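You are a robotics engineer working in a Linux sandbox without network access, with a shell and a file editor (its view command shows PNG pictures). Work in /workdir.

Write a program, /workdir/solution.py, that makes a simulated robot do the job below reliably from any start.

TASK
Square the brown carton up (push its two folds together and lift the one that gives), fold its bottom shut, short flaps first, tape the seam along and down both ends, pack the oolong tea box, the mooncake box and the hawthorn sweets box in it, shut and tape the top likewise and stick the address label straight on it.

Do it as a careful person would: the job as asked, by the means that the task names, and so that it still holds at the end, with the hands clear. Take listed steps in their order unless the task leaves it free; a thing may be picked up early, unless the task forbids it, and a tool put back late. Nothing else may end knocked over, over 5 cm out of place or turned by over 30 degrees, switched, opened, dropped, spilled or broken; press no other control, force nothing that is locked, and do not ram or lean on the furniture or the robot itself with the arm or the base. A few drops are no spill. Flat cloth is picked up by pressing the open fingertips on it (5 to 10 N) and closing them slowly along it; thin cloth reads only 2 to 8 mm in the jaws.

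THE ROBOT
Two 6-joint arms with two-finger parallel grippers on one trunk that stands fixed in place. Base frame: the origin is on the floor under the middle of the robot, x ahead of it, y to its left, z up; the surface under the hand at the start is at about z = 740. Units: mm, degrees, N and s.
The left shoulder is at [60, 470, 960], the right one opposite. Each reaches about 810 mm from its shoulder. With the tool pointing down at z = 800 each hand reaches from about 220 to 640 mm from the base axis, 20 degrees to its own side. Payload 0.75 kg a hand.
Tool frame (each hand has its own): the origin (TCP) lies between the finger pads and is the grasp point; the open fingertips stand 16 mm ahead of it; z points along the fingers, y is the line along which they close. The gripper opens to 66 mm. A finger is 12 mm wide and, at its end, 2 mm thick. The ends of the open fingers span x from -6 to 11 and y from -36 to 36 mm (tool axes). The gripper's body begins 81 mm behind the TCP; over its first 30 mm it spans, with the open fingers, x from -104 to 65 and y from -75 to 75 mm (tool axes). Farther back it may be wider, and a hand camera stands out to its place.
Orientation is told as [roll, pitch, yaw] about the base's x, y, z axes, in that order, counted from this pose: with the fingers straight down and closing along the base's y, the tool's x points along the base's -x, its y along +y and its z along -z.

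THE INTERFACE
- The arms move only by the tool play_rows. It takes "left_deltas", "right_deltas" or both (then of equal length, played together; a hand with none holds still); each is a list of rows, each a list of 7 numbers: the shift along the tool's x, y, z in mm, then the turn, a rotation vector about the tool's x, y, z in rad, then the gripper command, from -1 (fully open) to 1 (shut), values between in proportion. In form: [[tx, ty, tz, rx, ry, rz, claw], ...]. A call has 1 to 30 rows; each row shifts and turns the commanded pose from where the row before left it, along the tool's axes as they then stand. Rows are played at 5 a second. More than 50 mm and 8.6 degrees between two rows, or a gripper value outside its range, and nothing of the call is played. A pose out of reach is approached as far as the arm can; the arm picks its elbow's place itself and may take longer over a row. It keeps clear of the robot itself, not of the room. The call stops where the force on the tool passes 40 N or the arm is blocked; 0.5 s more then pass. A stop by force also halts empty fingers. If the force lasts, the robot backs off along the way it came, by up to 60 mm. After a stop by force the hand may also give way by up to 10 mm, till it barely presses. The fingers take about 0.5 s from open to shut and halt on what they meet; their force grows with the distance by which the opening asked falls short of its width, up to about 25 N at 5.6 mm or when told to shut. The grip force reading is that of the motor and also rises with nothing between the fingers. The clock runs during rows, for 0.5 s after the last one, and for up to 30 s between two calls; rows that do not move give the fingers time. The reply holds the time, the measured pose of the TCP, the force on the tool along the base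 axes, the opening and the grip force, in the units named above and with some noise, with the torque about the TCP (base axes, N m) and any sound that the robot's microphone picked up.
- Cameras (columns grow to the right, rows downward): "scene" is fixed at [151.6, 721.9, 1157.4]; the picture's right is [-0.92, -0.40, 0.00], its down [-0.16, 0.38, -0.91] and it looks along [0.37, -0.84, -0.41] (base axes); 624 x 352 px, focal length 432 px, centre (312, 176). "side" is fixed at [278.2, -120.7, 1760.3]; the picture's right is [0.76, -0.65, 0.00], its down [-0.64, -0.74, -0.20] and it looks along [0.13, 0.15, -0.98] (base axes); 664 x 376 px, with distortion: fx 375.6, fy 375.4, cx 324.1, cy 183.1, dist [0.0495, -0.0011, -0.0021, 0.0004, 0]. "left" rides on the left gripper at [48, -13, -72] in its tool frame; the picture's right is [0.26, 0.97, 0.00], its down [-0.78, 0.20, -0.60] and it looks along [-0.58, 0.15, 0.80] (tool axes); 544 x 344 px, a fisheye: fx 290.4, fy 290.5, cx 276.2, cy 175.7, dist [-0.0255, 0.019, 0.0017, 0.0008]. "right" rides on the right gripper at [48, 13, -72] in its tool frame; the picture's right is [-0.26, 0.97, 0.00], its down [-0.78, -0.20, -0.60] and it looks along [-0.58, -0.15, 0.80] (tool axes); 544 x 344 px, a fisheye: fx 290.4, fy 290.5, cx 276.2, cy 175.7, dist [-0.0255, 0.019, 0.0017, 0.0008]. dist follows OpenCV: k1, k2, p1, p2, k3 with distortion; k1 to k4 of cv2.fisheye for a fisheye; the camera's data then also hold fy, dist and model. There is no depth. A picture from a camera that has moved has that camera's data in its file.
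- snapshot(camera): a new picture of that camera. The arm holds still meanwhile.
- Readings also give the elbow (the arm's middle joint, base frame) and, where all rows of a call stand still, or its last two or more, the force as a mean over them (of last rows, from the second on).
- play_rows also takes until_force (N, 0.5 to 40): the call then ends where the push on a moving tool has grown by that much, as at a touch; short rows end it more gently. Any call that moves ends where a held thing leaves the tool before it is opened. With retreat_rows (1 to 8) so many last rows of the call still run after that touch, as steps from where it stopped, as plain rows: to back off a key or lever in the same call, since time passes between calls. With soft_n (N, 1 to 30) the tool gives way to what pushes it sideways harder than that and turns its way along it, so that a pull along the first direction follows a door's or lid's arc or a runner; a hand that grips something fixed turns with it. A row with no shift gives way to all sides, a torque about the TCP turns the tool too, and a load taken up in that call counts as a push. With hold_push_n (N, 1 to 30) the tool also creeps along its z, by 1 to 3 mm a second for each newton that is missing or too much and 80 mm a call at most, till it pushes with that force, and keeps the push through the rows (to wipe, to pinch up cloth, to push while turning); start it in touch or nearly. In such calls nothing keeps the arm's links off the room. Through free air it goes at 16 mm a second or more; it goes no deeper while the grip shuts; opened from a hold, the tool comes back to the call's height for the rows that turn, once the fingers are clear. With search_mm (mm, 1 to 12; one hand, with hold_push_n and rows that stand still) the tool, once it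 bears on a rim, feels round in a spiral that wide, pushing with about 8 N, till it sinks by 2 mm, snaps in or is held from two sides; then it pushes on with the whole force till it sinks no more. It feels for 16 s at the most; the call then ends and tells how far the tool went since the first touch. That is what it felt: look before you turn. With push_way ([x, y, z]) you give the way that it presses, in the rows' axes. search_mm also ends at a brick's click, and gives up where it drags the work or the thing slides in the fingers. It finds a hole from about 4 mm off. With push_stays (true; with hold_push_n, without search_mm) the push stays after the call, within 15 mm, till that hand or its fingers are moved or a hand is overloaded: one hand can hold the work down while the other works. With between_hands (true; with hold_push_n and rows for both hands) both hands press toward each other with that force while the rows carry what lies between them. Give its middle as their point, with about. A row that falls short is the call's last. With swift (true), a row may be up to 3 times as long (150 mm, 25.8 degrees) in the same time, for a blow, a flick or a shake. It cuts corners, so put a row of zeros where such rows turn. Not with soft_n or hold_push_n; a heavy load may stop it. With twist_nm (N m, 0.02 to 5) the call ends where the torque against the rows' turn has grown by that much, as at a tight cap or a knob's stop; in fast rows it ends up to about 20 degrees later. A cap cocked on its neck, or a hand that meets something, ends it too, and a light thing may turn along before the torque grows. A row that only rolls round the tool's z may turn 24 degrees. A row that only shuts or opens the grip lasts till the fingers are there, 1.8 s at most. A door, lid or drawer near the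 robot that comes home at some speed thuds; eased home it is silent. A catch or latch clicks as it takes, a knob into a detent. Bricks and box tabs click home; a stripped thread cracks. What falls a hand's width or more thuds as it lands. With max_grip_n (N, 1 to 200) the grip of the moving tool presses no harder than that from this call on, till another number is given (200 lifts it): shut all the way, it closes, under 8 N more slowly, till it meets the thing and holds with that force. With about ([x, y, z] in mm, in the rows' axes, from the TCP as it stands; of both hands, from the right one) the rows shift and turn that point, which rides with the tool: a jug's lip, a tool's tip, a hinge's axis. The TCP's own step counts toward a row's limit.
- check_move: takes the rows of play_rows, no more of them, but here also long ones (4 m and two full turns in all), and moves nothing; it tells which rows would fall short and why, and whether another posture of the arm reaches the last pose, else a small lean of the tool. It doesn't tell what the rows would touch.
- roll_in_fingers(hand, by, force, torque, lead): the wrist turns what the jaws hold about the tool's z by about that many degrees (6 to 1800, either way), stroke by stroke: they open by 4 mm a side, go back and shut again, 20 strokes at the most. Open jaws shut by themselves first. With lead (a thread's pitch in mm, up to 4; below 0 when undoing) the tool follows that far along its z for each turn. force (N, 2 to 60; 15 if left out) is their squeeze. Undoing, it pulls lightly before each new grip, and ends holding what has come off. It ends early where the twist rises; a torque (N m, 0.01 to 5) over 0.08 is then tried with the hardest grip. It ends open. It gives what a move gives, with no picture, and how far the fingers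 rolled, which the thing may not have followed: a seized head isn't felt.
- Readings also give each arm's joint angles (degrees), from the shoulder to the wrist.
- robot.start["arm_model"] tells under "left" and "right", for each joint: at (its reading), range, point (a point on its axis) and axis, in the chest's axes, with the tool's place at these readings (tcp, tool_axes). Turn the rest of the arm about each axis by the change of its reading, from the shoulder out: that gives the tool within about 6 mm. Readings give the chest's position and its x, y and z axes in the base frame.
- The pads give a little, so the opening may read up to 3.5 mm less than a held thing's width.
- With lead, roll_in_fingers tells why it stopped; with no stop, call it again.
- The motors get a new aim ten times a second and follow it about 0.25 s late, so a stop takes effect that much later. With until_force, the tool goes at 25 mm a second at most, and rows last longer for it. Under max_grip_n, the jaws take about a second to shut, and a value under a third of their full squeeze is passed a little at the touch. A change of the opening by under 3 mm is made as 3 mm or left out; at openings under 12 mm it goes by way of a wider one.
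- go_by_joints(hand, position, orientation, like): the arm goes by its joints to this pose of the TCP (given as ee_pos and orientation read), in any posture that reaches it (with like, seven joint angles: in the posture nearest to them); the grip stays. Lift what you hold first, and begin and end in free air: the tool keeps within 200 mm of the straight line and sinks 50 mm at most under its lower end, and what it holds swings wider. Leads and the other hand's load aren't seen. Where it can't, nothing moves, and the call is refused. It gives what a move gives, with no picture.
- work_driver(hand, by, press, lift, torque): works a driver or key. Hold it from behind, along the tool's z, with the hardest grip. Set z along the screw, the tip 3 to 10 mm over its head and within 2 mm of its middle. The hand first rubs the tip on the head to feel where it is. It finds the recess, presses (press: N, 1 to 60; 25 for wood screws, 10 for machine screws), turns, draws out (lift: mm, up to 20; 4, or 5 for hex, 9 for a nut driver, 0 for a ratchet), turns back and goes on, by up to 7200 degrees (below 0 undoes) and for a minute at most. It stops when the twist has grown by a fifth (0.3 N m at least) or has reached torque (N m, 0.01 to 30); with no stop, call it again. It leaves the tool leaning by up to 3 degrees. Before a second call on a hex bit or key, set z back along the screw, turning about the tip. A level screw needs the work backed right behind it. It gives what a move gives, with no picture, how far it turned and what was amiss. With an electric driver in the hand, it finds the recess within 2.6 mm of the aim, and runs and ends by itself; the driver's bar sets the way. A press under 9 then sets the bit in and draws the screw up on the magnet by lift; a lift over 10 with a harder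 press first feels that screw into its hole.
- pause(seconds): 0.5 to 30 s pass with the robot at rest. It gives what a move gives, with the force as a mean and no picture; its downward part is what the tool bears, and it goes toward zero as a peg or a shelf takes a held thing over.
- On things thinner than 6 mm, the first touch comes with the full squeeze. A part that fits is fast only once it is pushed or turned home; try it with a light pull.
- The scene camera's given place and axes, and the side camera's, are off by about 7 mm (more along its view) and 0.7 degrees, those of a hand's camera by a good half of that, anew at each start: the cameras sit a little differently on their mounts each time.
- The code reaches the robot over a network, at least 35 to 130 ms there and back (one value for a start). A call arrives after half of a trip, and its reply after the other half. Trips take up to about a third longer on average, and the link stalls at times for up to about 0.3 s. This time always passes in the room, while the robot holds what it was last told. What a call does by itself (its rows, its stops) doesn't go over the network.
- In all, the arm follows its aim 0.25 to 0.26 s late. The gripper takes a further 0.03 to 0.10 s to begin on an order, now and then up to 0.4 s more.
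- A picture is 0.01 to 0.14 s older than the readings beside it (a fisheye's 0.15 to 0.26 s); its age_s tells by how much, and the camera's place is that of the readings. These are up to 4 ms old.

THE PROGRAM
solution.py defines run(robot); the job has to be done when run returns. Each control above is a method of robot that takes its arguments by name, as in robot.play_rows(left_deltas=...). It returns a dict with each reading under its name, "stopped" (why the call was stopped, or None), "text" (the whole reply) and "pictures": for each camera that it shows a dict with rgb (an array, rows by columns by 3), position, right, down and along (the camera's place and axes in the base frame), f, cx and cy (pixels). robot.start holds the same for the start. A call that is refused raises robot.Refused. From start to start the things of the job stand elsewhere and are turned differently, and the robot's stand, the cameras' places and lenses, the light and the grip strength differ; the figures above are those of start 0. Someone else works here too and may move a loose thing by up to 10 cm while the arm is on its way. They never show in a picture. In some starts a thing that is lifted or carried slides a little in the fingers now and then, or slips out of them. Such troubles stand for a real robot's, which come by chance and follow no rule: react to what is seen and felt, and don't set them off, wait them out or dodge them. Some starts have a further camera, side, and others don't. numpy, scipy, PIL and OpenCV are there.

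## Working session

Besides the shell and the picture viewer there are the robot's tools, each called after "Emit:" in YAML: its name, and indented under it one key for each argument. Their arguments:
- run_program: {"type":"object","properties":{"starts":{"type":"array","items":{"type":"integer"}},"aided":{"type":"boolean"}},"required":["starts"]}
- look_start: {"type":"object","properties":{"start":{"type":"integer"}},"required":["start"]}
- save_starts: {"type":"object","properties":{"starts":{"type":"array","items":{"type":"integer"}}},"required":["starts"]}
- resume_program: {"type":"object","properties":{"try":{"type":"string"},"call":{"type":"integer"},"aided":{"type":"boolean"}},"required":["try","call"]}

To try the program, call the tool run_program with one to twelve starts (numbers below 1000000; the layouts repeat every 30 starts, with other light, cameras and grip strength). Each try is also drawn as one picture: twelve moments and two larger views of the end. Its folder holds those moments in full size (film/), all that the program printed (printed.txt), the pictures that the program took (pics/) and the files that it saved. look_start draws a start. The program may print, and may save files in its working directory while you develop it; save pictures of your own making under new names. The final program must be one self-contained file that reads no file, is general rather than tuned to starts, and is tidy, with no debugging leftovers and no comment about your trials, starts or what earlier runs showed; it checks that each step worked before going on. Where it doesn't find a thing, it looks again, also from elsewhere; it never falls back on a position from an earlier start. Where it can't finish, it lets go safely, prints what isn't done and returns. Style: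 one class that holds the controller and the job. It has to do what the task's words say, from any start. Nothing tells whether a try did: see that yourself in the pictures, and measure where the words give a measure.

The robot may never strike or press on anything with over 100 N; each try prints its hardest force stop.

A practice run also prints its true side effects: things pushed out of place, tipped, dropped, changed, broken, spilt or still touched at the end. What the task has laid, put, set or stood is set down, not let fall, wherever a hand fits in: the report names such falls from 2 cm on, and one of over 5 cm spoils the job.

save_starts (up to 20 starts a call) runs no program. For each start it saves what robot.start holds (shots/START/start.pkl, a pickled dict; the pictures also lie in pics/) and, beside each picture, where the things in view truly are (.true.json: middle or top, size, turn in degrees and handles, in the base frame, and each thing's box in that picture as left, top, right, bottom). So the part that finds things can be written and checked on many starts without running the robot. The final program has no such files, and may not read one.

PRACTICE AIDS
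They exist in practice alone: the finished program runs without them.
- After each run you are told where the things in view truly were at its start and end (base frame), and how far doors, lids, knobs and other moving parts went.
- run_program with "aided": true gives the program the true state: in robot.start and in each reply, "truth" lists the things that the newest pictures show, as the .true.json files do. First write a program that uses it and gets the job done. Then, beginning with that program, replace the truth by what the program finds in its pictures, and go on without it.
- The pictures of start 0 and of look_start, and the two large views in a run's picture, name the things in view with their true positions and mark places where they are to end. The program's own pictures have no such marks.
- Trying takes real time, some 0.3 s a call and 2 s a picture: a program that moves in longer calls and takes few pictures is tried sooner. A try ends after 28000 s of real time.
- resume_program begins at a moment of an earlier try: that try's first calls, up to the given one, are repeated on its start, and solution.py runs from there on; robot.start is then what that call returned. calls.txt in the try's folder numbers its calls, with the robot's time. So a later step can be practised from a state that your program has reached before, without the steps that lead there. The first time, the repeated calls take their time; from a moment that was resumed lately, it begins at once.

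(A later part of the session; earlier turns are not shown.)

```bash
cd /workdir; cat dev/src/00_base.py dev/src/10_vision.py dev/src/20_things.py
```

```text
"""Makes up a brown carton, packs three boxes in it, tapes it shut and labels it.

Lengths are in mm, angles in degrees, forces in N. Places are in the base frame. The pose of a
thing on the table is (x, y, heading). The pose of a hand is the TCP and a matrix whose columns
are the tool's axes.
"""
import itertools

import cv2
import numpy as np
from scipy.ndimage import distance_transform_edt, gaussian_filter1d, map_coordinates
from scipy.optimize import least_squares
from scipy.spatial.transform import Rotation


# ---------------------------------------------------------------------------------- geometry

def vec(*values):
    return np.array(values, float)


AHEAD, LEFTWARD, UP = np.eye(3)
TABLE = 740.0


def norm(v):
    return np.linalg.norm(v, axis=-1)


def unit(v):
    return v / norm(v)


def cos(angle):
    return np.cos(np.radians(angle))


def sin(angle):
    return np.sin(np.radians(angle))


def wrap(angle, period=360):
    return (angle + period / 2) % period - period / 2


def heading(angle):
    return vec(cos(angle), sin(angle), 0)


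def bearing(v):
    return np.degrees(np.arctan2(v[1], v[0]))


def turn(axis, angle=1.0):
    """The rotation by angle times the length of axis."""
    return cv2.Rodrigues(np.radians(angle) * np.asarray(axis, float))[0]


def turn_of(matrix):
    """The rotation vector of a matrix."""
    return np.degrees(Rotation.from_matrix(matrix).as_rotvec())


def frame(along, closing):
    """Tool axes with the fingers pointing one way and closing as nearly as can be another."""
    z = unit(along)
    y = unit(closing - z * (z @ closing))
    return np.column_stack([np.cross(y, z), y, z])


def placed(points, pose):
    """Points of a thing, given in its own axes from the table top, in the base frame."""
    return points @ turn(UP, pose[2]).T + (pose[0], pose[1], TABLE)


def aim(place=None, axes=None, claw=None, push=None):
    """A waypoint of a hand. What is left out stays as it was; push is the force to exert."""
    given = {'place': place, 'axes': axes, 'claw': claw, 'push': push}
    return {key: value for key, value in given.items() if value is not None}


def tip_aim(place, axes, claw=None, push=None, corner=0):
    """A waypoint given by the fingertips: by their middle, or by a corner along the tool's x."""
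    return aim(place - axes @ vec(6 * corner, 0, 16), axes, claw, push)


def opening(width):
    return 1 - width / 33


# -------------------------------------------------------------------------------------- arms
# The six joints of either arm are counted in the left arm's sense.

HANDS = LEFT, RIGHT = 'left', 'right'
SIDE = {LEFT: 1, RIGHT: -1}
SHOULDER = {LEFT: vec(60, 470, 960), RIGHT: vec(60, -470, 960)}
JOINT_SENSE = {LEFT: np.ones(6), RIGHT: vec(-1, 1, 1, -1, 1, -1)}
UPPER_ARM, FOREARM, HAND_LENGTH, ELBOW_SET = 305.94, 300.0, 200.0, 11.31
JOINT_LOW, JOINT_HIGH = vec(-175, -104, 2, -175, -105, -175), vec(175, 70, 178, 175, 126, 175)
JOINT_STIFFNESS = vec(2.3, 4.6, 4.5, 1.5, 2.5, 1.0)  # N m per degree
JOINT_FRICTION = vec(.18, .85, .42, .2, .25, .28)  # degrees by which a joint trails its command
TOOL_DOWN = np.diag([-1.0, 1.0, -1.0])
OPEN, SHUT = -1.0, 1.0
NO_PUSH = np.zeros(3)


def links(hand, q):
    """The elbow, the wrist, and the frames of the waist, the forearm, the wrist and the tool."""
    waist = turn(UP, -q[0])
    elbow = SHOULDER[hand] + UPPER_ARM * waist @ vec(sin(q[1] + ELBOW_SET), 0, cos(q[1] + ELBOW_SET))
    forearm = waist @ turn(LEFTWARD, q[1] + q[2] - 90) @ turn(AHEAD, -q[3])
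    flange = forearm @ turn(LEFTWARD, q[4]) @ turn(AHEAD, -q[5])
    return elbow, elbow + FOREARM * forearm[:, 0], waist, forearm, flange[:, ::-1] * (-1, 1, 1)


def forward(hand, q):
    _, wrist, _, _, axes = links(hand, q)
    return wrist + HAND_LENGTH * axes[:, 2], axes


def inverse(hand, place, axes, near=None):
    """Joint angles for a pose: nearest to near, or else with the wrist bent down.

    A pose that is too far away gives the outstretched arm, which is outside the joints' range.
    """
    wrist = place - HAND_LENGTH * axes[:, 2] - SHOULDER[hand]
    span = norm(wrist)
    lift = np.degrees(np.arctan2(wrist[2], norm(wrist[:2])) + np.arccos(np.clip(
        (UPPER_ARM ** 2 + span ** 2 - FOREARM ** 2) / (2 * UPPER_ARM * span), -1, 1)))
    bend = np.degrees(np.arccos(np.clip(
        (span ** 2 - UPPER_ARM ** 2 - FOREARM ** 2) / (2 * UPPER_ARM * FOREARM), -1, 1)))
    forearm = turn(UP, bearing(wrist)) @ turn(LEFTWARD, bend - lift)
    m = forearm.T @ (axes * (-1, 1, 1))[:, ::-1]
    q = vec(-bearing(wrist), 90 - lift - ELBOW_SET, bend + ELBOW_SET, -bearing((-m[2, 0], m[1, 0])),
            np.degrees(np.arccos(np.clip(m[0, 0], -1, 1))), -bearing((m[0, 2], m[0, 1])))
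    if near is None:
        return q
    flipped = q * (1, 1, 1, 1, -1, 1) + (0, 0, 0, 180, 0, 180)
    return near + min(wrap(q - near), wrap(flipped - near), key=lambda step: np.abs(step).sum())


def joint_margin(q):
    """How far a posture is from the joints' limits and from the outstretched arm."""
    return min((q - JOINT_LOW).min(), (JOINT_HIGH - q).min(), q[2] - ELBOW_SET - 12)


def jacobian(hand, q, point):
    """The shift of a point of the tool frame (m per radian) by each joint, one row a joint."""
    elbow, wrist, waist, forearm, axes = links(hand, q)
    pivots = np.array([SHOULDER[hand], SHOULDER[hand], elbow, wrist, wrist, wrist])
    ways = np.array([-UP, waist[:, 1], waist[:, 1], -forearm[:, 0], forearm[:, 1], -axes[:, 2]])
    return np.cross(ways, wrist + axes @ (point + (0, 0, HAND_LENGTH)) - pivots) / 1000


def reaches(hand, waypoint, margin=4):
    """Whether a waypoint lies within the joints' range, away from the straight wrist."""
    q = inverse(hand, waypoint['place'], waypoint['axes'])
    return joint_margin(q) > margin and q[4] > 8


def facing(angle, tilt, roll=0):
    """Tool axes with the fingers tilted from straight down toward a heading, the camera behind them.

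    With roll the wrist also leans to the left of that heading.
    """
    return turn(UP, angle) @ turn(AHEAD, -roll) @ turn(LEFTWARD, -tilt) @ TOOL_DOWN


def sag(hand, q):
    """The degrees by which the arm's own weight bends its joints."""
    elbow, wrist = links(hand, q)[:2]
    outward = heading(-q[0])
    return vec(0, (elbow + 2 * wrist - 3 * SHOULDER[hand]) @ outward / 920, (wrist - elbow) @ outward / 750, 0, 0, 0)


def camera_mount(hand):
    """The place and the axes (right, down, along) of a hand's camera in the tool frame."""
    axes = turn(UP, -15 * SIDE[hand]) @ turn(LEFTWARD, -36.5) @ turn(UP, 90)
    return vec(48, -13 * SIDE[hand], -72), axes


def viewing(hand, eye, target, downward):
    """The waypoint that has the hand's camera at eye, with the target above the fingers."""
    offset, mount = camera_mount(hand)
    along = unit(target - eye)
    right = unit(np.cross(downward, along))
    axes = np.column_stack([right, np.cross(along, right), along]) @ turn(AHEAD, -12) @ mount.T
    return aim(eye - axes @ offset, axes)


# ------------------------------------------------------------------------------------ vision
# A shape is an array of quadrilaterals, each wound anticlockwise as seen from outside.

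TABLE_TOP, CARD, TAPE, YELLOW, RED, GREEN, GREY, DARK, WHITE, UNSEEN = range(10)
# Logarithms of red and blue over green, relative to the table top, of the first seven colours.
TINTS = np.array([(0, 0), (.38, -.2), (.57, -.47), (.42, -.8), (1, 0), (-.3, -.15), (.16, .11)])
CARTON_COLOURS = (CARD, TAPE)
NEARBY = (10, 5, 3)  # pixels by which an edge is looked for, round by round
CELL = 4.0
PLAN = np.stack(np.meshgrid(np.arange(120, 900, CELL), np.arange(-640, 680, CELL), indexing='ij'), -1)
BLOCK_FACES = np.array([(0, 1, 3, 2), (4, 6, 7, 5), (0, 4, 5, 1), (2, 3, 7, 6), (0, 2, 6, 4), (1, 5, 7, 3)])


def corners(*spans):
    return np.array(list(itertools.product(*spans)), float)


def block(xs, ys, zs):
    return corners(xs, ys, zs)[BLOCK_FACES]


def disc(centre, radius, side=1):
    """A level disc that faces up (side 1) or down (side -1)."""
    rim = centre + radius * np.array([heading(side * 15 * i) for i in range(25)])
    return np.array([(centre, *rim[i:i + 3]) for i in range(0, 24, 2)])


def project(view, points):
    """The pixels at which a view shows points."""
    local = (points - view['eye']) @ view['axes']
    radius = norm(local[..., :2]) + 1e-9
    k = view.get('dist')
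    if view.get('model') == 'fisheye':
        slant = np.minimum(np.arctan2(radius, local[..., 2]), 1.5)
        flat = local[..., :2] * (slant * np.polyval([*k[::-1], 1], slant ** 2) / radius)[..., None]
    else:
        flat = local[..., :2] / np.maximum(local[..., 2], radius / 2)[..., None]
        if k is not None:
            x, y, r2 = flat[..., 0], flat[..., 1], norm(flat) ** 2
            gain = np.polyval([k[4], k[1], k[0], 1], r2)
            flat = np.stack([x * gain + 2 * k[2] * x * y + k[3] * (r2 + 2 * x * x),
                             y * gain + 2 * k[3] * x * y + k[2] * (r2 + 2 * y * y)], -1)
    return flat * (view['f'], view.get('fy', view['f'])) + (view['cx'], view['cy'])


def lookup(image, pixels, outside, order=0):
    return map_coordinates(image, np.moveaxis(pixels[..., ::-1], -1, 0), order=order, cval=outside)


def plan_at(height):
    return np.dstack([PLAN, np.full(PLAN.shape[:2], TABLE + height)])


def cells(points):
    """The (column, row) places of points on the plan."""
    return ((points[..., :2] - PLAN[0, 0]) / CELL)[..., ::-1]


def sort_colours(view, usual):
    """Names the colour of each pixel, with the table top as the reference.

    usual is the table's tint and brightness in the camera's last picture, or None. Returns
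    them for this picture.
    """
    logs = np.log(cv2.GaussianBlur(view['rgb'].astype(np.float32), (0, 0), 1) + 4)
    tones = np.dstack([logs[..., 0] - logs[..., 1], logs[..., 2] - logs[..., 1], logs[..., 1]])
    pixels = project(view, plan_at(0)[42:112, 40:280])
    seen = np.column_stack([lookup(tones[..., i], pixels, np.nan).ravel() for i in range(3)])
    seen = seen[np.isfinite(seen[:, 0])]
    if usual is None:
        seen = seen[seen[:, 2] > np.percentile(seen[:, 2], 80) - .6]
        usual = np.median(seen[seen[:, 0] < np.percentile(seen[:, 0], 30)], 0)
    for _ in range(5):
        alike = (norm(seen[:, :2] - usual[:2]) < .08) & (np.abs(seen[:, 2] - usual[2]) < .5)
        if alike.sum() > 150:
            usual = np.median(seen[alike], 0)
    tones -= usual
    colour = norm(tones[:, :, None, :2] - TINTS).argmin(2).astype(np.uint8)
    colour[(colour == GREY) & (tones[..., 2] > .1)] = WHITE
    colour[((colour == GREY) & (tones[..., 2] < -.35)) | (logs.max(2) < usual[2] - 1.3)] = DARK
    view['colour'] = colour
    view['light'] = ((view['rgb'] + 4.0) / np.exp(usual[2] + vec(usual[0], 0, usual[1]))).astype(np.float32)
    return usual


def share(views, height, colours):
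    """For each cell of the plan at a height, the share of the views that show these colours."""
    plane = plan_at(height)
    seen = np.array([lookup(view['colour'], project(view, plane), UNSEEN) for view in views])
    hits = np.isin(seen, colours)
    return (hits.sum(0) / ((hits | ~np.isin(seen, (DARK, UNSEEN))).sum(0) + .3)).astype(np.float32)


def footprint(shape, margin=0):
    """The cells of the plan that lie under a shape or within a margin of it."""
    mask = np.zeros(PLAN.shape[:2], np.uint8)
    for quad in cells(shape):
        cv2.fillPoly(mask, [np.int32(quad * 16)], 1, shift=4)
    return room(mask > 0) <= margin


def room(taken):
    """For each cell of the plan, the distance to the nearest one that is taken."""
    return CELL * distance_transform_edt(~taken)


def stencil(shape, angle, radius):
    """The cells that a shape covers when turned by angle, in a square of so many cells a side."""
    mask = np.zeros((2 * radius + 1,) * 2, np.uint8)
    for quad in shape @ turn(UP, angle).T:
        cv2.fillPoly(mask, [np.int32((quad[:, 1::-1] / CELL + radius) * 16)], 1, shift=4)
    return mask


def search(parts, angles, allowed=True):
    """The pose at which (shape, plan of shares) parts match best, and its score up to 1."""
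    radius = int(max(norm(shape[..., :2]).max() for shape, _ in parts) / CELL) + 6
    best = None, -np.inf
    for angle in angles:
        score = 0
        for shape, shares in parts:
            inside = stencil(shape, angle, radius)
            around = cv2.dilate(inside, np.ones((9, 9), np.uint8)) - inside
            kernel = inside / inside.sum() - .5 * around / around.sum()
            score = score + cv2.filter2D(shares, -1, kernel, borderType=cv2.BORDER_CONSTANT) / len(parts)
        score = np.where(allowed, score, -1)
        cell = np.unravel_index(score.argmax(), score.shape)
        if score[cell] > best[1]:
            best = vec(*PLAN[cell], angle), score[cell]
    return best


def search_near(views, shape, pose, colours):
    """The pose near a given one at which the views show the corners of a shape in its colours."""
    points = np.unique(shape.reshape(-1, 3).round(-1), axis=0) * (.9, .9, .95)
    shifts = corners(np.arange(-140, 141, 14), np.arange(-140, 141, 14), (0,))
    best = None, -np.inf
    for angle in pose[2] + np.arange(-48, 49, 12):
        spots = placed(points, (*pose[:2], angle)) + shifts[:, None]
        seen = np.concatenate([lookup(view['colour'], project(view, spots), DARK) for view in views], 1)
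        score = np.isin(seen, colours).sum(1) + (seen == DARK).sum(1) / 2
        if score.max() > best[1]:
            best = vec(*pose[:2] + shifts[score.argmax(), :2], angle, *pose[3:]), score.max()
    return best[0]


def outline(view, shape):
    """Points on the outline of a shape in a view: (first corner, second corner, part of the way
    between them), their pixels, and the outward normals there."""
    normals = np.cross(shape[:, 2] - shape[:, 0], shape[:, 3] - shape[:, 1])
    faces = np.flatnonzero((normals * (view['eye'] - shape[:, 0])).sum(1) > 0)
    first = 4 * faces[:, None] + (0, 1, 2, 3)
    second = np.roll(first, -1, 1)
    points = shape.reshape(-1, 3)
    steps = np.linspace(0, 1, 6, endpoint=False)[:, None]
    rims = project(view, points[first][:, :, None] * (1 - steps) + points[second][:, :, None] * steps)
    covered = np.zeros([2 * size for size in view['colour'].shape], np.uint8)
    for rim in rims:
        cv2.fillPoly(covered, [np.int32(rim.reshape(-1, 2) * 32)], 1, shift=4)
    first, second = first.ravel(), second.ravel()
    counts = np.round(norm(project(view, points[first]) - project(view, points[second])) / 6).astype(int)
    part = np.concatenate([(np.arange(count) + .5) / max(count, 1) for count in (0, *counts)])[:, None]
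    first, second = np.repeat(first, counts), np.repeat(second, counts)
    pixels, further = (project(view, points[first] * (1 - t) + points[second] * t) for t in (part, part + 1e-3))
    normals = (further - pixels)[:, ::-1] * (-1, 1) / (norm(further - pixels)[:, None] + 1e-12)
    free = np.all([lookup(covered, 2 * (pixels + normals * out), 1) == 0 for out in (1, 4)], 0)
    return (first[free], second[free], part[free]), pixels[free], normals[free]


def match_outline(view, shape, colours, reach):
    """Looks up to reach pixels across the outline of a shape for the edge of these colours.

    Returns the outline points that found one, the edge's pixels, the normals, and the number
    of outline points that nothing hides.
    """
    points, pixels, normals = outline(view, shape)
    steps = np.arange(-reach - 5, reach + 5.1, .5)
    across = pixels[:, None] + normals[:, None] * steps[:, None]
    seen = lookup(view['colour'], across, DARK)
    inside = np.isin(seen, colours)
    if WHITE in colours:
        weights, beyond = np.full(3, .1), ~inside
    else:
        weights = np.exp(np.insert(TINTS[colours[0]], 1, 0))
        weights, beyond = unit(weights - weights.mean()), ~inside & (seen != DARK)
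    contrast = lookup(view['light'] @ np.float32(weights), across, 0, order=1)
    fall = -gaussian_filter1d(contrast, 2, axis=1, order=1)
    fall *= np.roll(inside, 5, 1) & np.roll(beyond, -5, 1) & np.roll(beyond, -8, 1) & (np.abs(steps) <= reach)
    best = (fall * np.exp(-(steps / reach) ** 2)).argmax(1)
    rows = np.arange(len(best))
    found = fall[rows, best] > .006
    middle = len(steps) // 2
    shown = found | (seen[:, [middle - 6, middle + 6]] != DARK).all(1)
    return [part[found] for part in points], across[rows, best][found], normals[found], shown.sum()


def fit(shape_of, guess, spread, views, colours, reaches=(20, 10, 5, 3)):
    """Fits the values of a shape so that its outline follows the edges of its colours.

    Returns the values and the share of the visible outline that agrees with them.
    """
    guess = np.asarray(guess, float)

    def misses(values):
        points = shape_of(values).reshape(-1, 3)
        return np.concatenate([
            ((project(view, points[first] * (1 - part) + points[second] * part) - pixels) * normals).sum(1)
            for view, ((first, second, part), pixels, normals, _) in zip(views, matches)])

    scaled = np.zeros(len(guess))
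    for reach in reaches:
        shape = shape_of(guess + scaled * spread)
        matches = [match_outline(view, shape, colours, reach) for view in views]
        scaled = least_squares(lambda s: np.r_[misses(guess + s * spread), s], scaled, loss='cauchy',
                               f_scale=max(1, reach / 4), max_nfev=8, xtol=1e-4, ftol=1e-4).x
    values = guess + scaled * spread
    return values, (np.abs(misses(values)) < 1.5).sum() / (sum(match[3] for match in matches) + 5)


# ------------------------------------------------------------------------------------ things

# The flat carton, about its middle. The fold that gives is at +x, the bottom flaps are at -y.
FLAT = np.concatenate([block((-170, -30), (-47, 47), (0, 8)), block((-166.5, -33.5), (-117, 117), (4, 8)),
                       block((-30, 170), (-51, 51), (0, 12)), block((-26.5, 166.5), (-121, 121), (9, 12)),
                       block((-166.5, 26.5), (-121, 121), (0, 3))])
FLAT_RIM = np.concatenate([corners(np.linspace(-170, 170, 15), (-121, 121), (0,)),
                           corners((-170, 170), np.linspace(-121, 121, 11), (0,))])
FINGER_LANE = block((-215, 260), (-45, 45), (0, 1))
SQUARING_ROOM = np.concatenate([FLAT_RIM, corners((-205, -190), (-30, 0, 30), (0,)),
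                                corners((200, 230, 260, 290), (-70, 0, 70), (0,))])
LONG_HINGE, SHORT_HINGE = 51, 47  # from the middle of the walls
ON_FLAPS, ON_BOTTOM = LONG_HINGE + 70, LONG_HINGE + 3  # heights of that middle over the table
STRAIGHT, FOLDED = (0, 0, 0, 0), (90, 90, 90, 90)
BOXES = {'mooncake box': (RED, (110, 56, 36)), 'hawthorn sweets box': (YELLOW, (85, 45, 32)),
         'oolong tea box': (GREEN, (105, 54, 40))}
# The tape gun's x runs from the handle toward the roller; lying, its z is up.
GUN_MIDDLE = vec(0, 0, 29)
GUN_HANDLE = block((-153, -27), (-29, -9), (-17, 17))
GUN_HUB = np.concatenate([disc(vec(35.5, 8, 25 * side), 37, side) for side in (1, -1)])
GUN_ROLL = disc(vec(35.5, 8, 24), 55)
GUN_RED = np.concatenate([GUN_HANDLE, GUN_HUB])
GUN_BULK = np.concatenate([GUN_HANDLE, GUN_ROLL, block((80, 154), (-63, -5), (-29, 29))]) + GUN_MIDDLE
GUN_ROLLER, ROLLER_RADIUS = vec(141.5, -50.5, 0), 10
GUN_HOLD, HANDLE_WIDTH = vec(-52, -19, -7), 23
# The label's x runs from its free end into the feeder.
LABEL = block((-57, 57), (-38, 38), (74.5, 75))
FEEDER = block((-34, 84), (-60, 60), (0, 75))


def box_shape(size):
    return block((-size[0] / 2, size[0] / 2), (-size[1] / 2, size[1] / 2), (0, size[2]))


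def carton_shape(upper, lower, corner=90):
    """The opened carton about its middle, with its long walls along x and its flaps at both ends of z.

    upper and lower are the flaps' inward angles at the walls toward -y, +x, +y and -x.
    """
    slant = 70 * heading(corner)
    posts = [-100 * AHEAD - slant, 100 * AHEAD - slant, 100 * AHEAD + slant, -100 * AHEAD + slant]
    parts = []
    for i, post in enumerate(posts):
        side = posts[(i + 1) % 4] - post
        hinge = SHORT_HINGE if i % 2 else LONG_HINGE
        panels = [block((0, 3), (0, norm(side)), (-hinge, hinge))]
        for end, angle in (1, upper[i]), (-1, lower[i]):
            flap = block((0, 3), (3.5, norm(side) - 3.5), sorted((0, 70 * end)))
            panels.append(flap @ turn(LEFTWARD, angle * end) + UP * hinge * end)
        parts.append(np.concatenate(panels) @ [np.cross(unit(side), UP), unit(side), UP] + post)
    return np.concatenate(parts)


def lying_carton(corner, far=STRAIGHT):
    """The carton on a long wall, about that wall's middle, with open flaps toward -y."""
    return (carton_shape(STRAIGHT, far, corner) + 70 * heading(corner)) @ turn(AHEAD, 90).T + 3 * UP


def standing_carton(level, upper):
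    """The carton on end, with its middle at the level ON_FLAPS or ON_BOTTOM."""
    return carton_shape(upper, STRAIGHT if level == ON_FLAPS else FOLDED) + UP * level


def gun_axes(lean):
    """The axes of the gun on its roller, travelling along x with its handle leaning that way."""
    return turn(LEFTWARD, lean) @ np.column_stack([-UP, -AHEAD, LEFTWARD])


def hand_points(width):
    """Points on the surface of a hand in the tool frame, with its fingers so far open."""
    fingers = [corners((-6 - .34 * back, 6 + .34 * back), vec(-1, 1) * (width / 2 + 2 + .32 * back), (16 - back,))
               for back in (0, 16, 36, 56, 76)]
    return np.concatenate([*fingers, corners((-22, 22), (-75, -38, 0, 38, 75), (-81, -112)),
                           corners((45, 65), (-30, 0, 30), (-82, -103)),
                           corners((-65, -92, -120), (-30, 30), (-110, -150)),
                           corners((-35, 35), (-35, 35), (-150, -195, -235))])
```

```bash
cd /workdir; cat dev/src/30_core.py
```

```text
# ----------------------------------------------------------------------------------- the job

FINGERTIPS = vec(0, 0, 16)
FAST, BRISK, SLOW, CREEP = 200, 120, 70, 40  # mm/s
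# Pairs of waypoints for looking: at the carton, at each hand's side of the table, and from elsewhere.
REST, OVERVIEW, *ELSEWHERE = (
    {hand: viewing(hand, vec(x, y * SIDE[hand], z), vec(at_x, at_y * SIDE[hand], at_z), UP) for hand in HANDS}
    for x, y, z, at_x, at_y, at_z in [(300, 320, 1110, 390, 0, 820), (290, 320, 1140, 440, 310, 740),
                                      (460, 240, 1150, 420, 60, 780), (260, 170, 1150, 420, 120, 780),
                                      (420, 460, 1150, 440, 250, 760)])
HOVER = 110
BOX_GRIP, TOP_PRESS, END_PRESS = 10, 12, 5
TAPE_DROP = 64
WRIST_UP = vec(50, 0, 110, 50, -50, -40)
PACKING_TILT = 6
SHELF_FRONT, SHELF_HEIGHT = 192, 95
PARKING = {LEFT: vec(420, 300), RIGHT: vec(380, -330)}
SQUARING_POSE = vec(420, 45, -90)
LYING_POSE = vec(390, 50, 80)
STANDING_POSE = vec(370, 70, 80)
WORK_POSE = vec(375, 15, 50)
# Where the hand cameras look at the flat carton from (y to the hand's own side), and their roll.
SURVEY = {LEFT: [(350, 450, 1090, 120), (470, 480, 1000, 30), (300, 230, 1040, 30),
                 (260, 290, 1060, -50), (540, 240, 1060, -80), (350, 420, 1050, -130)],
          RIGHT: [(300, 470, 1090, 80), (530, 320, 970, 60), (270, 220, 1110, 70),
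                  (300, 130, 1050, -90), (510, 90, 1080, -90), (320, 440, 1100, -110)]}


class Packer:
    """The controller of both arms, and the job."""

    def __init__(self, robot):
        self.robot = robot
        self.reading = robot.start
        self.fixed_cameras = [name for name in robot.start['pictures'] if name not in HANDS]
        self.table_tone = {}
        self.mount_error = {name: np.zeros(6) for name in robot.start['pictures']}
        self.joint_error = {hand: np.zeros(6) for hand in HANDS}
        self.goal = {hand: aim(claw=OPEN) for hand in HANDS}
        self.command, self.slack, self.trim = {}, {}, {}
        self.contact = {hand: FINGERTIPS for hand in HANDS}
        self.adrift = set()
        self.table_top = self.furniture = self.gun_home = None
        self.things = {}
        self.level = self.gun_grip = None
        for hand in HANDS:
            self.stay(hand)

    # ------------------------------------------------------------------------------- moving

    def read_joints(self, hand):
        axes = Rotation.from_euler('xyz', self.reading[hand + '_orientation'], degrees=True).as_matrix()
        near = np.delete(self.reading[hand + '_joint angles'], 2) * JOINT_SENSE[hand]
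        return inverse(hand, vec(*self.reading[hand + '_ee_pos']), axes @ TOOL_DOWN, near)

    def joints(self, hand):
        return self.read_joints(hand) + self.joint_error[hand]

    def pose(self, hand):
        return forward(hand, self.joints(hand))

    def lag(self, hand):
        """How far the hand is from where it was sent."""
        return self.pose(hand)[0] - self.goal[hand]['place']

    def width(self, hand):
        return self.reading[hand + '_width']

    def stay(self, hand):
        """Takes the place where the hand has come to rest as its goal."""
        self.goal[hand] = {**self.goal[hand], **aim(*self.pose(hand), push=NO_PUSH), 'q': self.joints(hand)}
        self.command[hand] = forward(hand, self.read_joints(hand))
        self.slack[hand], self.trim[hand] = np.zeros(6), np.zeros(6)
        self.adrift.add(hand)

    def row_to(self, hand, goal):
        """The row that leads to a goal, allowing for the joints' errors, friction and softness."""
        q = goal['q']
        self.slack[hand] = np.clip(self.slack[hand] + 3 * (q - self.goal[hand]['q']), -JOINT_FRICTION, JOINT_FRICTION)
        load = jacobian(hand, q, self.contact[hand]) @ goal['push'] / JOINT_STIFFNESS - sag(hand, q)
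        place, axes = forward(hand, q - self.joint_error[hand] + self.slack[hand] + self.trim[hand] + load)
        old_place, old_axes = self.command[hand]
        self.goal[hand], self.command[hand] = goal, (place, axes)
        row = [*(place - old_place) @ old_axes, *np.radians(turn_of(old_axes.T @ axes)), goal['claw']]
        return [float(value) for value in row]

    def move(self, paths, speed=BRISK, rest=0, **options):
        """Plays {hand: waypoints} in straight lines, then rest still rows. False if it was stopped."""
        goals = {hand: [self.goal[hand]] for hand in paths}
        for waypoints in zip(*paths.values()):
            legs = {hand: (goals[hand][-1], {**goals[hand][-1], **point}) for hand, point in zip(paths, waypoints)}
            count = int(np.ceil(max(max(norm(b['place'] - a['place']) * 5 / min(speed, 170),
                                        norm(turn_of(b['axes'] @ a['axes'].T)) / min(7, speed / 16),
                                        norm(b['push'] - a['push']) / 3, 1) for a, b in legs.values())))
            for hand, (a, b) in legs.items():
                swing = turn_of(b['axes'] @ a['axes'].T)
                for part in np.arange(1, count + 1) / count:
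                    place, push = (a[key] + part * (b[key] - a[key]) for key in ('place', 'push'))
                    axes = turn(swing, part) @ a['axes']
                    q = inverse(hand, place, axes, goals[hand][-1]['q'])
                    if joint_margin(q) < 0:
                        raise RuntimeError(f'the {hand} hand does not reach {place.round()}')
                    goals[hand].append({**aim(place, axes, b['claw'], push), 'q': q})
        goals = {hand: path[1:] + path[-1:] * rest for hand, path in goals.items()}
        for first in range(0, len(next(iter(goals.values()))), 30):
            rows = {hand + '_deltas': [self.row_to(hand, goal) for goal in path[first:first + 30]]
                    for hand, path in goals.items()}
            self.reading = self.robot.play_rows(**rows, **options)
            if self.reading['stopped']:
                for hand in paths:
                    self.stay(hand)
                return False
        return True

    def go(self, paths, speed=BRISK, rest=0, **options):
        """As move, on a way where nothing ought to stop the hands."""
        if not self.move(paths, speed, rest, **options):
            raise RuntimeError(f"the arm was stopped ({self.reading['stopped']})")

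    def shifted(self, hand, shift, **changes):
        return aim(self.goal[hand]['place'] + shift, **changes)

    def settle(self, *hands, within=1.2):
        """Trims the commands till hands in free air are at their goals."""
        for _ in range(3):
            off = [hand for hand in hands if norm(self.lag(hand)) > within]
            if not off:
                return
            for hand in off:
                error = np.clip(self.goal[hand]['q'] - self.joints(hand), -1.5, 1.5)
                self.trim[hand] = self.trim[hand] + error
                self.slack[hand] = np.where(np.abs(error) > .07, np.sign(error) * JOINT_FRICTION, self.slack[hand])
            self.go({hand: [aim()] for hand in off}, rest=1)

    def bear(self, pushes):
        """Creeps hands on till they rest on something and exert these forces: {hand: force}."""
        for _ in range(6):
            before = {hand: self.pose(hand)[0] for hand in pushes}
            self.go({hand: [self.shifted(hand, unit(push) * (self.lag(hand) @ unit(push)), push=push)]
                     for hand, push in pushes.items()}, CREEP, rest=1)
            if all((self.pose(hand)[0] - before[hand]) @ unit(push) < .7 for hand, push in pushes.items()):
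                return

    def by_joints(self, hand, q):
        """Lets the robot take a hand to a posture, which also makes its command known exactly."""
        read = q - self.joint_error[hand]
        place, axes = forward(hand, read)
        angles = Rotation.from_matrix(axes @ TOOL_DOWN).as_euler('xyz', degrees=True)
        self.reading = self.robot.go_by_joints(hand=hand, position=place.tolist(), orientation=angles.tolist(),
                                               like=np.insert(read * JOINT_SENSE[hand], 2, 0).tolist())
        self.stay(hand)
        if self.reading['stopped']:
            raise RuntimeError(f"the arm was stopped ({self.reading['stopped']})")
        self.goal[hand].update(aim(*forward(hand, q)), q=q)
        self.command[hand] = place, axes
        self.adrift.discard(hand)

    def travel(self, targets, rest=0):
        """Swings hands by their joints from one pose in free air to another: {hand: waypoint}."""
        ends = {}
        for hand, target in targets.items():
            ends[hand] = inverse(hand, target['place'], target['axes'])
            if self.goal[hand]['q'][4] < 0:
                self.by_joints(hand, ends[hand])
            elif hand in self.adrift:
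                self.by_joints(hand, self.goal[hand]['q'])
            self.trim[hand] = np.zeros(6)
        for count in itertools.count(1):
            paths = {hand: [forward(hand, q) for q in np.linspace(self.goal[hand]['q'], end, count + 1)]
                     for hand, end in ends.items()}
            if all(norm(b[0] - a[0]) < 34 and np.trace(a[1].T @ b[1]) > 1 + 2 * cos(7)
                   for path in paths.values() for a, b in zip(path, path[1:])):
                break
        self.go({hand: [{**targets[hand], **aim(*pose)} for pose in path[1:]] for hand, path in paths.items()},
                FAST, rest)

    def retire(self, *hands):
        """Takes hands from free air to their resting places, where they look at the carton."""
        self.travel({hand: {**REST[hand], 'claw': OPEN, 'push': NO_PUSH} for hand in hands}, rest=2)

    def wait(self, seconds):
        self.reading = self.robot.pause(seconds=seconds)

    # ------------------------------------------------------------------------------- seeing

    def look(self, *cameras):
        """New views from these cameras, or from all."""
        views = []
        for name in cameras or (*HANDS, *self.fixed_cameras):
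            view = dict(self.robot.snapshot(camera=name)['pictures'][name], camera=name)
            view['told'] = vec(*view['position']), np.column_stack([view['right'], view['down'], view['along']])
            if name in HANDS:
                view['q'] = self.read_joints(name)
                place, axes = forward(name, view['q'])
                view['told'] = (view['told'][0] - place) @ axes, axes.T @ view['told'][1]
            self.place_camera(view)
            self.table_tone[name] = sort_colours(view, self.table_tone.get(name))
            views.append(view)
        return views

    def place_camera(self, view):
        """Puts a view's camera where the calibration says that it truly is."""
        name = view['camera']
        error = self.mount_error[name]
        view['eye'], view['axes'] = view['told'][0] + error[3:], turn(error[:3]) @ view['told'][1]
        if name in HANDS:
            place, axes = forward(name, view['q'] + self.joint_error[name])
            view['eye'], view['axes'] = place + axes @ view['eye'], axes @ view['axes']

    def find_flat(self, views):
        """The flat carton. The slots between its upper flaps tell its ends apart."""
        pose, score = search([(FLAT, share(views, 8, CARTON_COLOURS))], range(0, 180, 4))
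        if score < .5:
            return None
        pose, _ = fit(lambda v: placed(FLAT, v), pose, (20, 20, 8), views, CARTON_COLOURS)
        darkness = []
        for end in (-1, 1):
            strip = placed(corners(np.arange(10, 51, 2) * end, np.r_[-110:-60:5, 65:115:5], (9,)), pose)
            dips = []
            for view in views:
                pixels = project(view, strip)
                light = lookup(view['light'][..., 0], pixels, np.nan, order=1).reshape(21, 2, -1).mean(2)
                card = np.isin(lookup(view['colour'], pixels, DARK), CARTON_COLOURS).reshape(21, 2, -1).mean((0, 2))
                dips += list((1 - light.min(0) / np.median(light, 0))[card > .75])
            darkness.append(np.nanmean([0, *dips]))
        if darkness[1] > darkness[0]:
            pose[2] += 180
        pose, support = fit(lambda v: placed(FLAT, v), pose, (20, 20, 8), views, CARTON_COLOURS, (5, 3))
        return (FLAT, vec(*pose[:2], wrap(pose[2] + 90) - 90)) if support > .2 else None

    def look_from(self, post, hands=HANDS):
        """Takes hands from free air to a post, open, and returns new views from all cameras."""
        self.travel({hand: {**post[hand], 'claw': OPEN, 'push': NO_PUSH} for hand in hands}, rest=2)
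        return self.look()

    def insist(self, finder, name, hands=HANDS):
        """What a finder makes of new views. If it finds nothing, the hands look from elsewhere."""
        for post in [REST, OVERVIEW][::1 if name == 'carton' else -1] + ELSEWHERE:
            found = finder(self.look_from(post, hands))
            if found is not None:
                return found
        raise RuntimeError(f'the {name} is not to be seen')

    def calibrate(self):
        """Finds the errors of the joints and the cameras from views of the flat carton.

        Returns the views.
        """
        for _ in range(3):
            _, rough = self.insist(self.find_flat, 'carton')
            target = vec(np.clip(rough[0], 370, 480), np.clip(rough[1], 30, 170), TABLE)
            views = []
            for stations in zip(*SURVEY.values()):
                targets = {}
                for hand, (x, y, z, roll) in zip(SURVEY, stations):
                    eye = vec(x, y * SIDE[hand], z)
                    targets[hand] = viewing(hand, eye, target, turn(unit(target - eye), roll * SIDE[hand]) @ AHEAD)
                self.travel(targets, rest=2)
                views += self.look(*HANDS)
            views += self.look_from(OVERVIEW) + self.look_from(REST)
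            if self.adjust(views, rough):
                return views
        raise RuntimeError('the cameras do not agree with one another')

    def adjust(self, views, rough):
        """Fits the errors to views of the flat carton. True if they explain them."""
        names = list(self.mount_error)
        before = dict(self.joint_error)
        spreads = [vec(20, 20, 5), vec(1.2, .5, .5, 3, .8, 2), vec(1.2, .5, .5, 3, .8, 2)]
        spreads += [vec(.5, .5, .5, 3, 3, 3) * (1 if name in HANDS else 2) for name in names]

        def shape_of(values):
            errors = values[3:].reshape(-1, 6)
            self.joint_error, self.mount_error = dict(zip(HANDS, errors)), dict(zip(names, errors[2:]))
            for view in views:
                self.place_camera(view)
            return placed(FLAT, values[:3])

        spread = np.concatenate(spreads)
        _, support = fit(shape_of, np.r_[rough, 0 * spread[3:]], spread, views, CARTON_COLOURS, (40, 24, 12, 6, 3, 3))
        for hand in HANDS:
            q = self.goal[hand]['q'] + self.joint_error[hand] - before[hand]
            self.goal[hand] = {**self.goal[hand], **aim(*forward(hand, q)), 'q': q}
        return support > .7
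```

```bash
cd /workdir; cat dev/src/40_table.py
```

```text
    # ---------------------------------------------------------------------------- the table

    def survey(self):
        """Calibrates, finds the things, and maps what else stands on the table."""
        views = self.calibrate()
        for name, finder in self.finders().items():
            self.things[name] = finder(views[12:]) or self.insist(finder, name)
        known = np.any([footprint(placed(*thing), 10) for thing in self.things.values()], 0)
        self.table_top = cv2.medianBlur(np.uint8((share(views, 0, (TABLE_TOP,)) > .2) | known), 5) > 0
        behind = room(self.table_top | (PLAN[..., 0] < 500))
        self.furniture = np.where(behind > 0, np.minimum(20 + 1.4 * behind, 270), 0)
        self.furniture[PLAN[..., 0] < SHELF_FRONT] = SHELF_HEIGHT

    def finders(self):
        """For each thing, what turns views into its (shape, pose), or into None."""
        return {'carton': self.find_flat, 'gun': self.find_gun, 'feeder': self.find_feeder,
                **{name: lambda views, name=name: self.find_box(name, views) for name in BOXES}}

    def find_gun(self, views):
        parts = [(GUN_HANDLE, share(views, 44, (RED,))), (GUN_HUB, share(views, 54, (RED,))),
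                 (GUN_ROLL, share(views, 50, (RED, TAPE, YELLOW)))]
        pose, score = search(parts, range(0, 360, 6))
        pose, support = fit(lambda v: placed(GUN_RED + GUN_MIDDLE, v), pose, (15, 15, 8), views, (RED,), NEARBY)
        return (GUN_BULK, pose) if score > .4 and support > .5 else None

    def find_feeder(self, views):
        parts = [(LABEL, share(views, 75, (WHITE,))), (FEEDER, share(views, 60, (WHITE, GREY, DARK)))]
        pose, score = search(parts, range(-90, 90, 5), room(share(views, 0, (TABLE_TOP,)) > .5) < 70)
        pose, support = fit(lambda v: placed(LABEL, v), pose, (15, 15, 10), views, (WHITE,), NEARBY)
        return (np.concatenate([LABEL, FEEDER]), pose) if score > .5 and support > .5 else None

    def find_box(self, name, views):
        """A box on the table, lying flat or, after a fall, on another face."""
        colour, (length, width, height) = BOXES[name]
        allowed = ~footprint(placed(*self.things['gun']), 10)
        found = []
        for size in (length, width, height), (length, height, width), (width, height, length):
            shape = box_shape(size)
            pose, score = search([(shape, share(views, .8 * size[2], (colour,)))], range(0, 180, 6), allowed)
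            pose, support = fit(lambda v: placed(shape, v), pose, (15, 15, 15), views, (colour,), NEARBY)
            if score > .35 and support > .5:
                found.append((support, shape, pose))
                if support > .8:
                    break
        return max(found, key=lambda entry: entry[0])[1:] if found else None

    def relief(self, *without):
        """The height of what stands on each cell of the plan, with a margin round it."""
        heights = self.furniture
        for name, (shape, pose) in self.things.items():
            if name not in without:
                heights = np.maximum(heights, footprint(placed(shape, pose), 4) * shape[..., 2].max())
        return heights

    def is_clear(self, hand, waypoint, width, relief):
        """Whether a hand reaches a waypoint without meeting anything in a relief."""
        points = waypoint['place'] + hand_points(width) @ waypoint['axes'].T
        return reaches(hand, waypoint) and (points[:, 2] - TABLE - lookup(relief, cells(points), 0)).min() > 3

    # -------------------------------------------------------------------------------- boxes

    def box_grips(self, name, tilts, sideways=(0,)):
        """The ways to take a box across its width, best first: (hand, point, axes) in its own frame."""
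        shape, pose = self.things[name]
        length, width, height = np.ptp(shape, axis=(0, 1))
        relief = self.relief(name)
        grips = []
        for hand, tilt, side, shift, flip in itertools.product(HANDS, tilts, sideways, (0, .25, -.25), (0, 180)):
            axes = facing(flip, tilt, side)
            grip = hand, turn(UP, flip) @ vec(shift * length, 0, height - 2 - abs(tilt) / 5), axes
            if self.can_hold(grip, pose, width, relief):
                roll = inverse(hand, *self.gripping(grip, pose).values())[5]
                cost = abs(tilt) + 2 * abs(side) + 60 * abs(shift) + 60 * (hand == LEFT) + abs(roll) / 50
                grips.append((cost, grip))
        return [grip for _, grip in sorted(grips, key=lambda entry: entry[0])]

    def gripping(self, grip, pose, lift=0):
        _, point, axes = grip
        return aim(placed(point, pose) + UP * lift, turn(UP, pose[2]) @ axes)

    def can_hold(self, grip, pose, width, relief):
        return all(self.is_clear(grip[0], self.gripping(grip, pose, lift), min(66, width + 14), relief)
                   for lift in (0, HOVER))

    def take_box(self, name, grip):
        """Takes a box and lifts it. False, with the hand open above it, if it moved or slipped."""
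        hand, (shape, pose) = grip[0], self.things[name]
        width = np.ptp(shape[..., 1])
        self.travel({hand: {**self.gripping(grip, pose, HOVER), 'claw': OPEN}}, rest=2)
        seen, support = fit(lambda v: placed(shape, v), pose, (10, 10, 8), self.look(hand), BOXES[name][:1])
        if support < .5 or norm(seen - pose) > 15:
            return False
        self.things[name] = shape, pose = shape, seen
        self.go({hand: [self.gripping(grip, pose, 30)]}, rest=1)
        self.settle(hand)
        held = self.move({hand: [self.gripping(grip, pose)]}, CREEP) and self.lag(hand)[2] < 6
        if held:
            self.move({hand: [aim(claw=SHUT)]}, rest=5, max_grip_n=BOX_GRIP)
            held = self.holds(hand, width) and self.move({hand: [self.gripping(grip, pose, HOVER)]})
        if not (held and self.holds(hand, width)):
            self.move({hand: [aim(claw=OPEN), aim(), self.gripping(grip, pose, HOVER)]}, SLOW)
            return False
        return True

    def holds(self, hand, width, within=5):
        return abs(self.width(hand) - width + 1.3) < within

    def release(self, hand, width, lift):
        """Rests what the hand holds on what is under it, opens a little and rises."""
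        self.bear({hand: -3 * UP})
        self.go({hand: [aim(claw=max(OPEN, opening(width + 10)))]}, rest=2)
        self.go({hand: [self.shifted(hand, 35 * UP, push=NO_PUSH)]}, SLOW)
        self.go({hand: [self.shifted(hand, (lift - 35) * UP)]})

    def find_again(self, name, hands=HANDS):
        self.things[name] = self.insist(self.finders()[name], name, hands)

    def parking(self, name, grip, zone):
        """The best pose outside a zone at which a grip can set a box down and an upright one take it."""
        hand, shape = grip[0], self.things[name][0]
        relief = self.relief(name)
        space = room((relief > 0) | ~self.table_top | zone)
        rim = corners(np.linspace(-1, 1, 5), (-1, 0, 1), (0,)) * np.ptp(shape, axis=(0, 1)) / 2
        poses = corners(np.arange(280, 560, 20), np.arange(100, 580, 20) * SIDE[hand], np.arange(-180, 180, 30))
        free = np.array([lookup(space, cells(placed(rim, pose)), 0).min() for pose in poses])
        cost = norm(poses[:, :2] - PARKING[hand]) - 8 * np.minimum(free, 45)
        cost += np.abs(wrap(poses[:, 2] - self.things[name][1][2])) / 4
        upright = [(hand, UP * (shape[..., 2].max() - 2), facing(flip, PACKING_TILT)) for flip in (0, 180)]
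        for pose in poses[free > 12][np.argsort(cost[free > 12])]:
            if self.can_hold(grip, pose, 60, relief) and any(self.can_hold(way, pose, 60, relief) for way in upright):
                return pose
        return None

    def shift_box(self, name, zone):
        """One try at moving a box out of a zone, to where a hand takes it from straight above."""
        grips = self.box_grips(name, (0, 15, -15, 30, -30, 45, -45), (0, 10, -10))
        if not grips:
            return self.draw_box(name)
        for keep_out, grip in itertools.product((zone, False), grips[:4]):
            pose = self.parking(name, grip, keep_out)
            if pose is not None:
                break
        else:
            raise RuntimeError(f'there is no room to set the {name} down')
        hand, shape = grip[0], self.things[name][0]
        width = np.ptp(shape[..., 1])
        if self.take_box(name, grip) and self.carry(hand, self.gripping(grip, pose, HOVER), width):
            if self.move({hand: [self.gripping(grip, pose, 30)]}) and self.move({hand: [self.gripping(grip, pose, 2)]}, CREEP):
                self.release(hand, width, HOVER)
                self.things[name] = shape, pose
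                if hand == LEFT:
                    self.retire(LEFT)
                return
            self.move({hand: [aim(claw=OPEN), aim(), self.gripping(grip, pose, HOVER)]}, SLOW)
        self.find_again(name)

    def draw_box(self, name):
        """Draws a box that no grip reaches toward the nearer shoulder, under a fingertip."""
        shape, pose = self.things[name]
        top = placed(UP * shape[..., 2].max(), pose)
        hand = min(HANDS, key=lambda hand: norm(SHOULDER[hand] - top))
        space = room(self.relief(name) > 12)
        rim = placed(shape, pose).reshape(-1, 3)
        shifts = {veer: 60 * heading(bearing(SHOULDER[hand] - top) + veer) for veer in range(-75, 76, 15)}
        veer = max(shifts, key=lambda veer: min(15, lookup(space, cells(rim + shifts[veer]), 0).min()) - abs(veer) / 10)
        self.drag({hand: [top, top + shifts[veer]]}, 4)
        self.find_again(name)

    def drag(self, tracks, force):
        """Presses shut fingertips on the first points of {hand: points} and draws them along the rest."""
        def touching(hand, point):
            hinge = unit(np.cross(UP, SHOULDER[hand] - point))
            for tilt in range(0, 46, 3):
                waypoint = tip_aim(point + UP * 6 * sin(tilt), turn(hinge, tilt) @ TOOL_DOWN, SHUT)
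                if all(reaches(hand, aim(waypoint['place'] + UP * lift, waypoint['axes']), 6) for lift in (0, 80)):
                    break
            return waypoint

        paths = {hand: [touching(hand, point) for point in points] for hand, points in tracks.items()}
        self.travel({hand: {**path[0], 'place': path[0]['place'] + 80 * UP} for hand, path in paths.items()})
        self.go({hand: [self.shifted(hand, -60 * UP)] for hand in paths})
        self.go({hand: [self.shifted(hand, -17 * UP)] for hand in paths}, CREEP)
        self.bear({hand: -force * UP for hand in paths})
        self.go({hand: [self.shifted(hand, point['place'] - path[0]['place'], axes=point['axes']) for point in path[1:]]
                 for hand, path in paths.items()}, SLOW)
        self.go({hand: [aim(push=NO_PUSH), self.shifted(hand, 80 * UP)] for hand in paths})

    def carry(self, hand, target, width):
        """Travels with something in the hand. False if it slipped out."""
        try:
            self.travel({hand: target})
        except RuntimeError:
            if self.width(hand) > width - 6 and 'force' in str(self.reading['stopped']):
                raise
            return False
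        return self.holds(hand, width)

    def clear_zone(self, zone):
        """Moves the boxes out of a zone."""
        for attempt in range(12):
            inside = [name for name in BOXES if (footprint(placed(*self.things[name])) & zone).any()]
            if not inside:
                return
            inside.sort(key=lambda name: norm(self.things[name][1][:2] - PARKING[RIGHT]))
            self.shift_box(inside[attempt // 4 % len(inside)], zone)
        raise RuntimeError('a box is in the way')

    # ---------------------------------------------------------------------- the flat carton

    def plan_slide(self):
        """Poses along which the flat carton slides, clear of what must stay, to where it can be squared."""
        start = self.things['carton'][1]
        space = room(self.relief('carton', *BOXES) > 0)
        places = corners(np.arange(320, 520, 10), np.arange(-40, 260, 10))
        angles = np.linspace(start[2], SQUARING_POSE[2], 5 + int(abs(start[2] - SQUARING_POSE[2]) / 7))[1:]

        def crowding(points, angle):
            spots = places[:, None] + (points @ turn(UP, angle).T)[:, :2]
            return 30 * np.maximum(0, 22 - lookup(space, cells(spots), 0).min(1)) ** 2

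        steps = norm(places[:, None] - places) ** 2
        cost, parents = norm(places - start[:2]) ** 2, []
        for angle in angles[:-1]:
            total = (cost + crowding(FLAT_RIM, angle))[:, None] + steps
            parents.append(total.argmin(0))
            cost = total.min(0)
        cost += crowding(SQUARING_ROOM, angles[-1]) + 2 * norm(places - SQUARING_POSE[:2]) ** 2
        path = [cost.argmin()]
        for parent in parents[::-1]:
            path.insert(0, parent[path[0]])
        return np.vstack([start, np.column_stack([places[path], angles])])

    def slide(self, path):
        """Slides the flat carton along a path of poses under two fingertips."""
        spots = corners(np.arange(-150, 151, 10), np.arange(-100, 101, 10), (10,))
        tracks = np.stack([placed(spots, pose) for pose in path], 1)
        costs = {hand: norm(tracks[..., :2] - (380, 100 * SIDE[hand])).max(1) for hand in HANDS}
        apart = (tracks[:, None, :, 1] - tracks[None, :, :, 1]).min(2)
        cost = costs[LEFT][:, None] + 2 * costs[RIGHT] + 20 * np.maximum(0, 175 - apart)
        self.drag(dict(zip(HANDS, tracks[list(np.unravel_index(cost.argmin(), cost.shape))])), 6)

    def lay_out(self):
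        """Brings the flat carton to where it can be squared, with the boxes out of the way."""
        for _ in range(8):
            path = self.plan_slide()
            zone = np.any([footprint(placed(FLAT, pose), 12) for pose in path[1:]], 0)
            zone |= footprint(placed(FINGER_LANE, path[-1]), 12) | (norm(PLAN - WORK_POSE[:2]) < 200)
            self.clear_zone(zone)
            views = self.look_from(REST)
            moved = False
            for name, finder in self.finders().items():
                before = self.things[name][1]
                self.things[name] = finder(views) or self.things[name]
                moved |= norm(self.things[name][1][:2] - before[:2]) > 15
            if moved:
                continue
            if norm(path[-1, :2] - path[0, :2]) < 18 and abs(path[-1, 2] - path[0, 2]) < 6:
                return
            self.slide(path[np.abs(path[:, 2] - path[0, 2]) < 56])
            self.find_again('carton')
        raise RuntimeError('the flat carton does not come into place')
```

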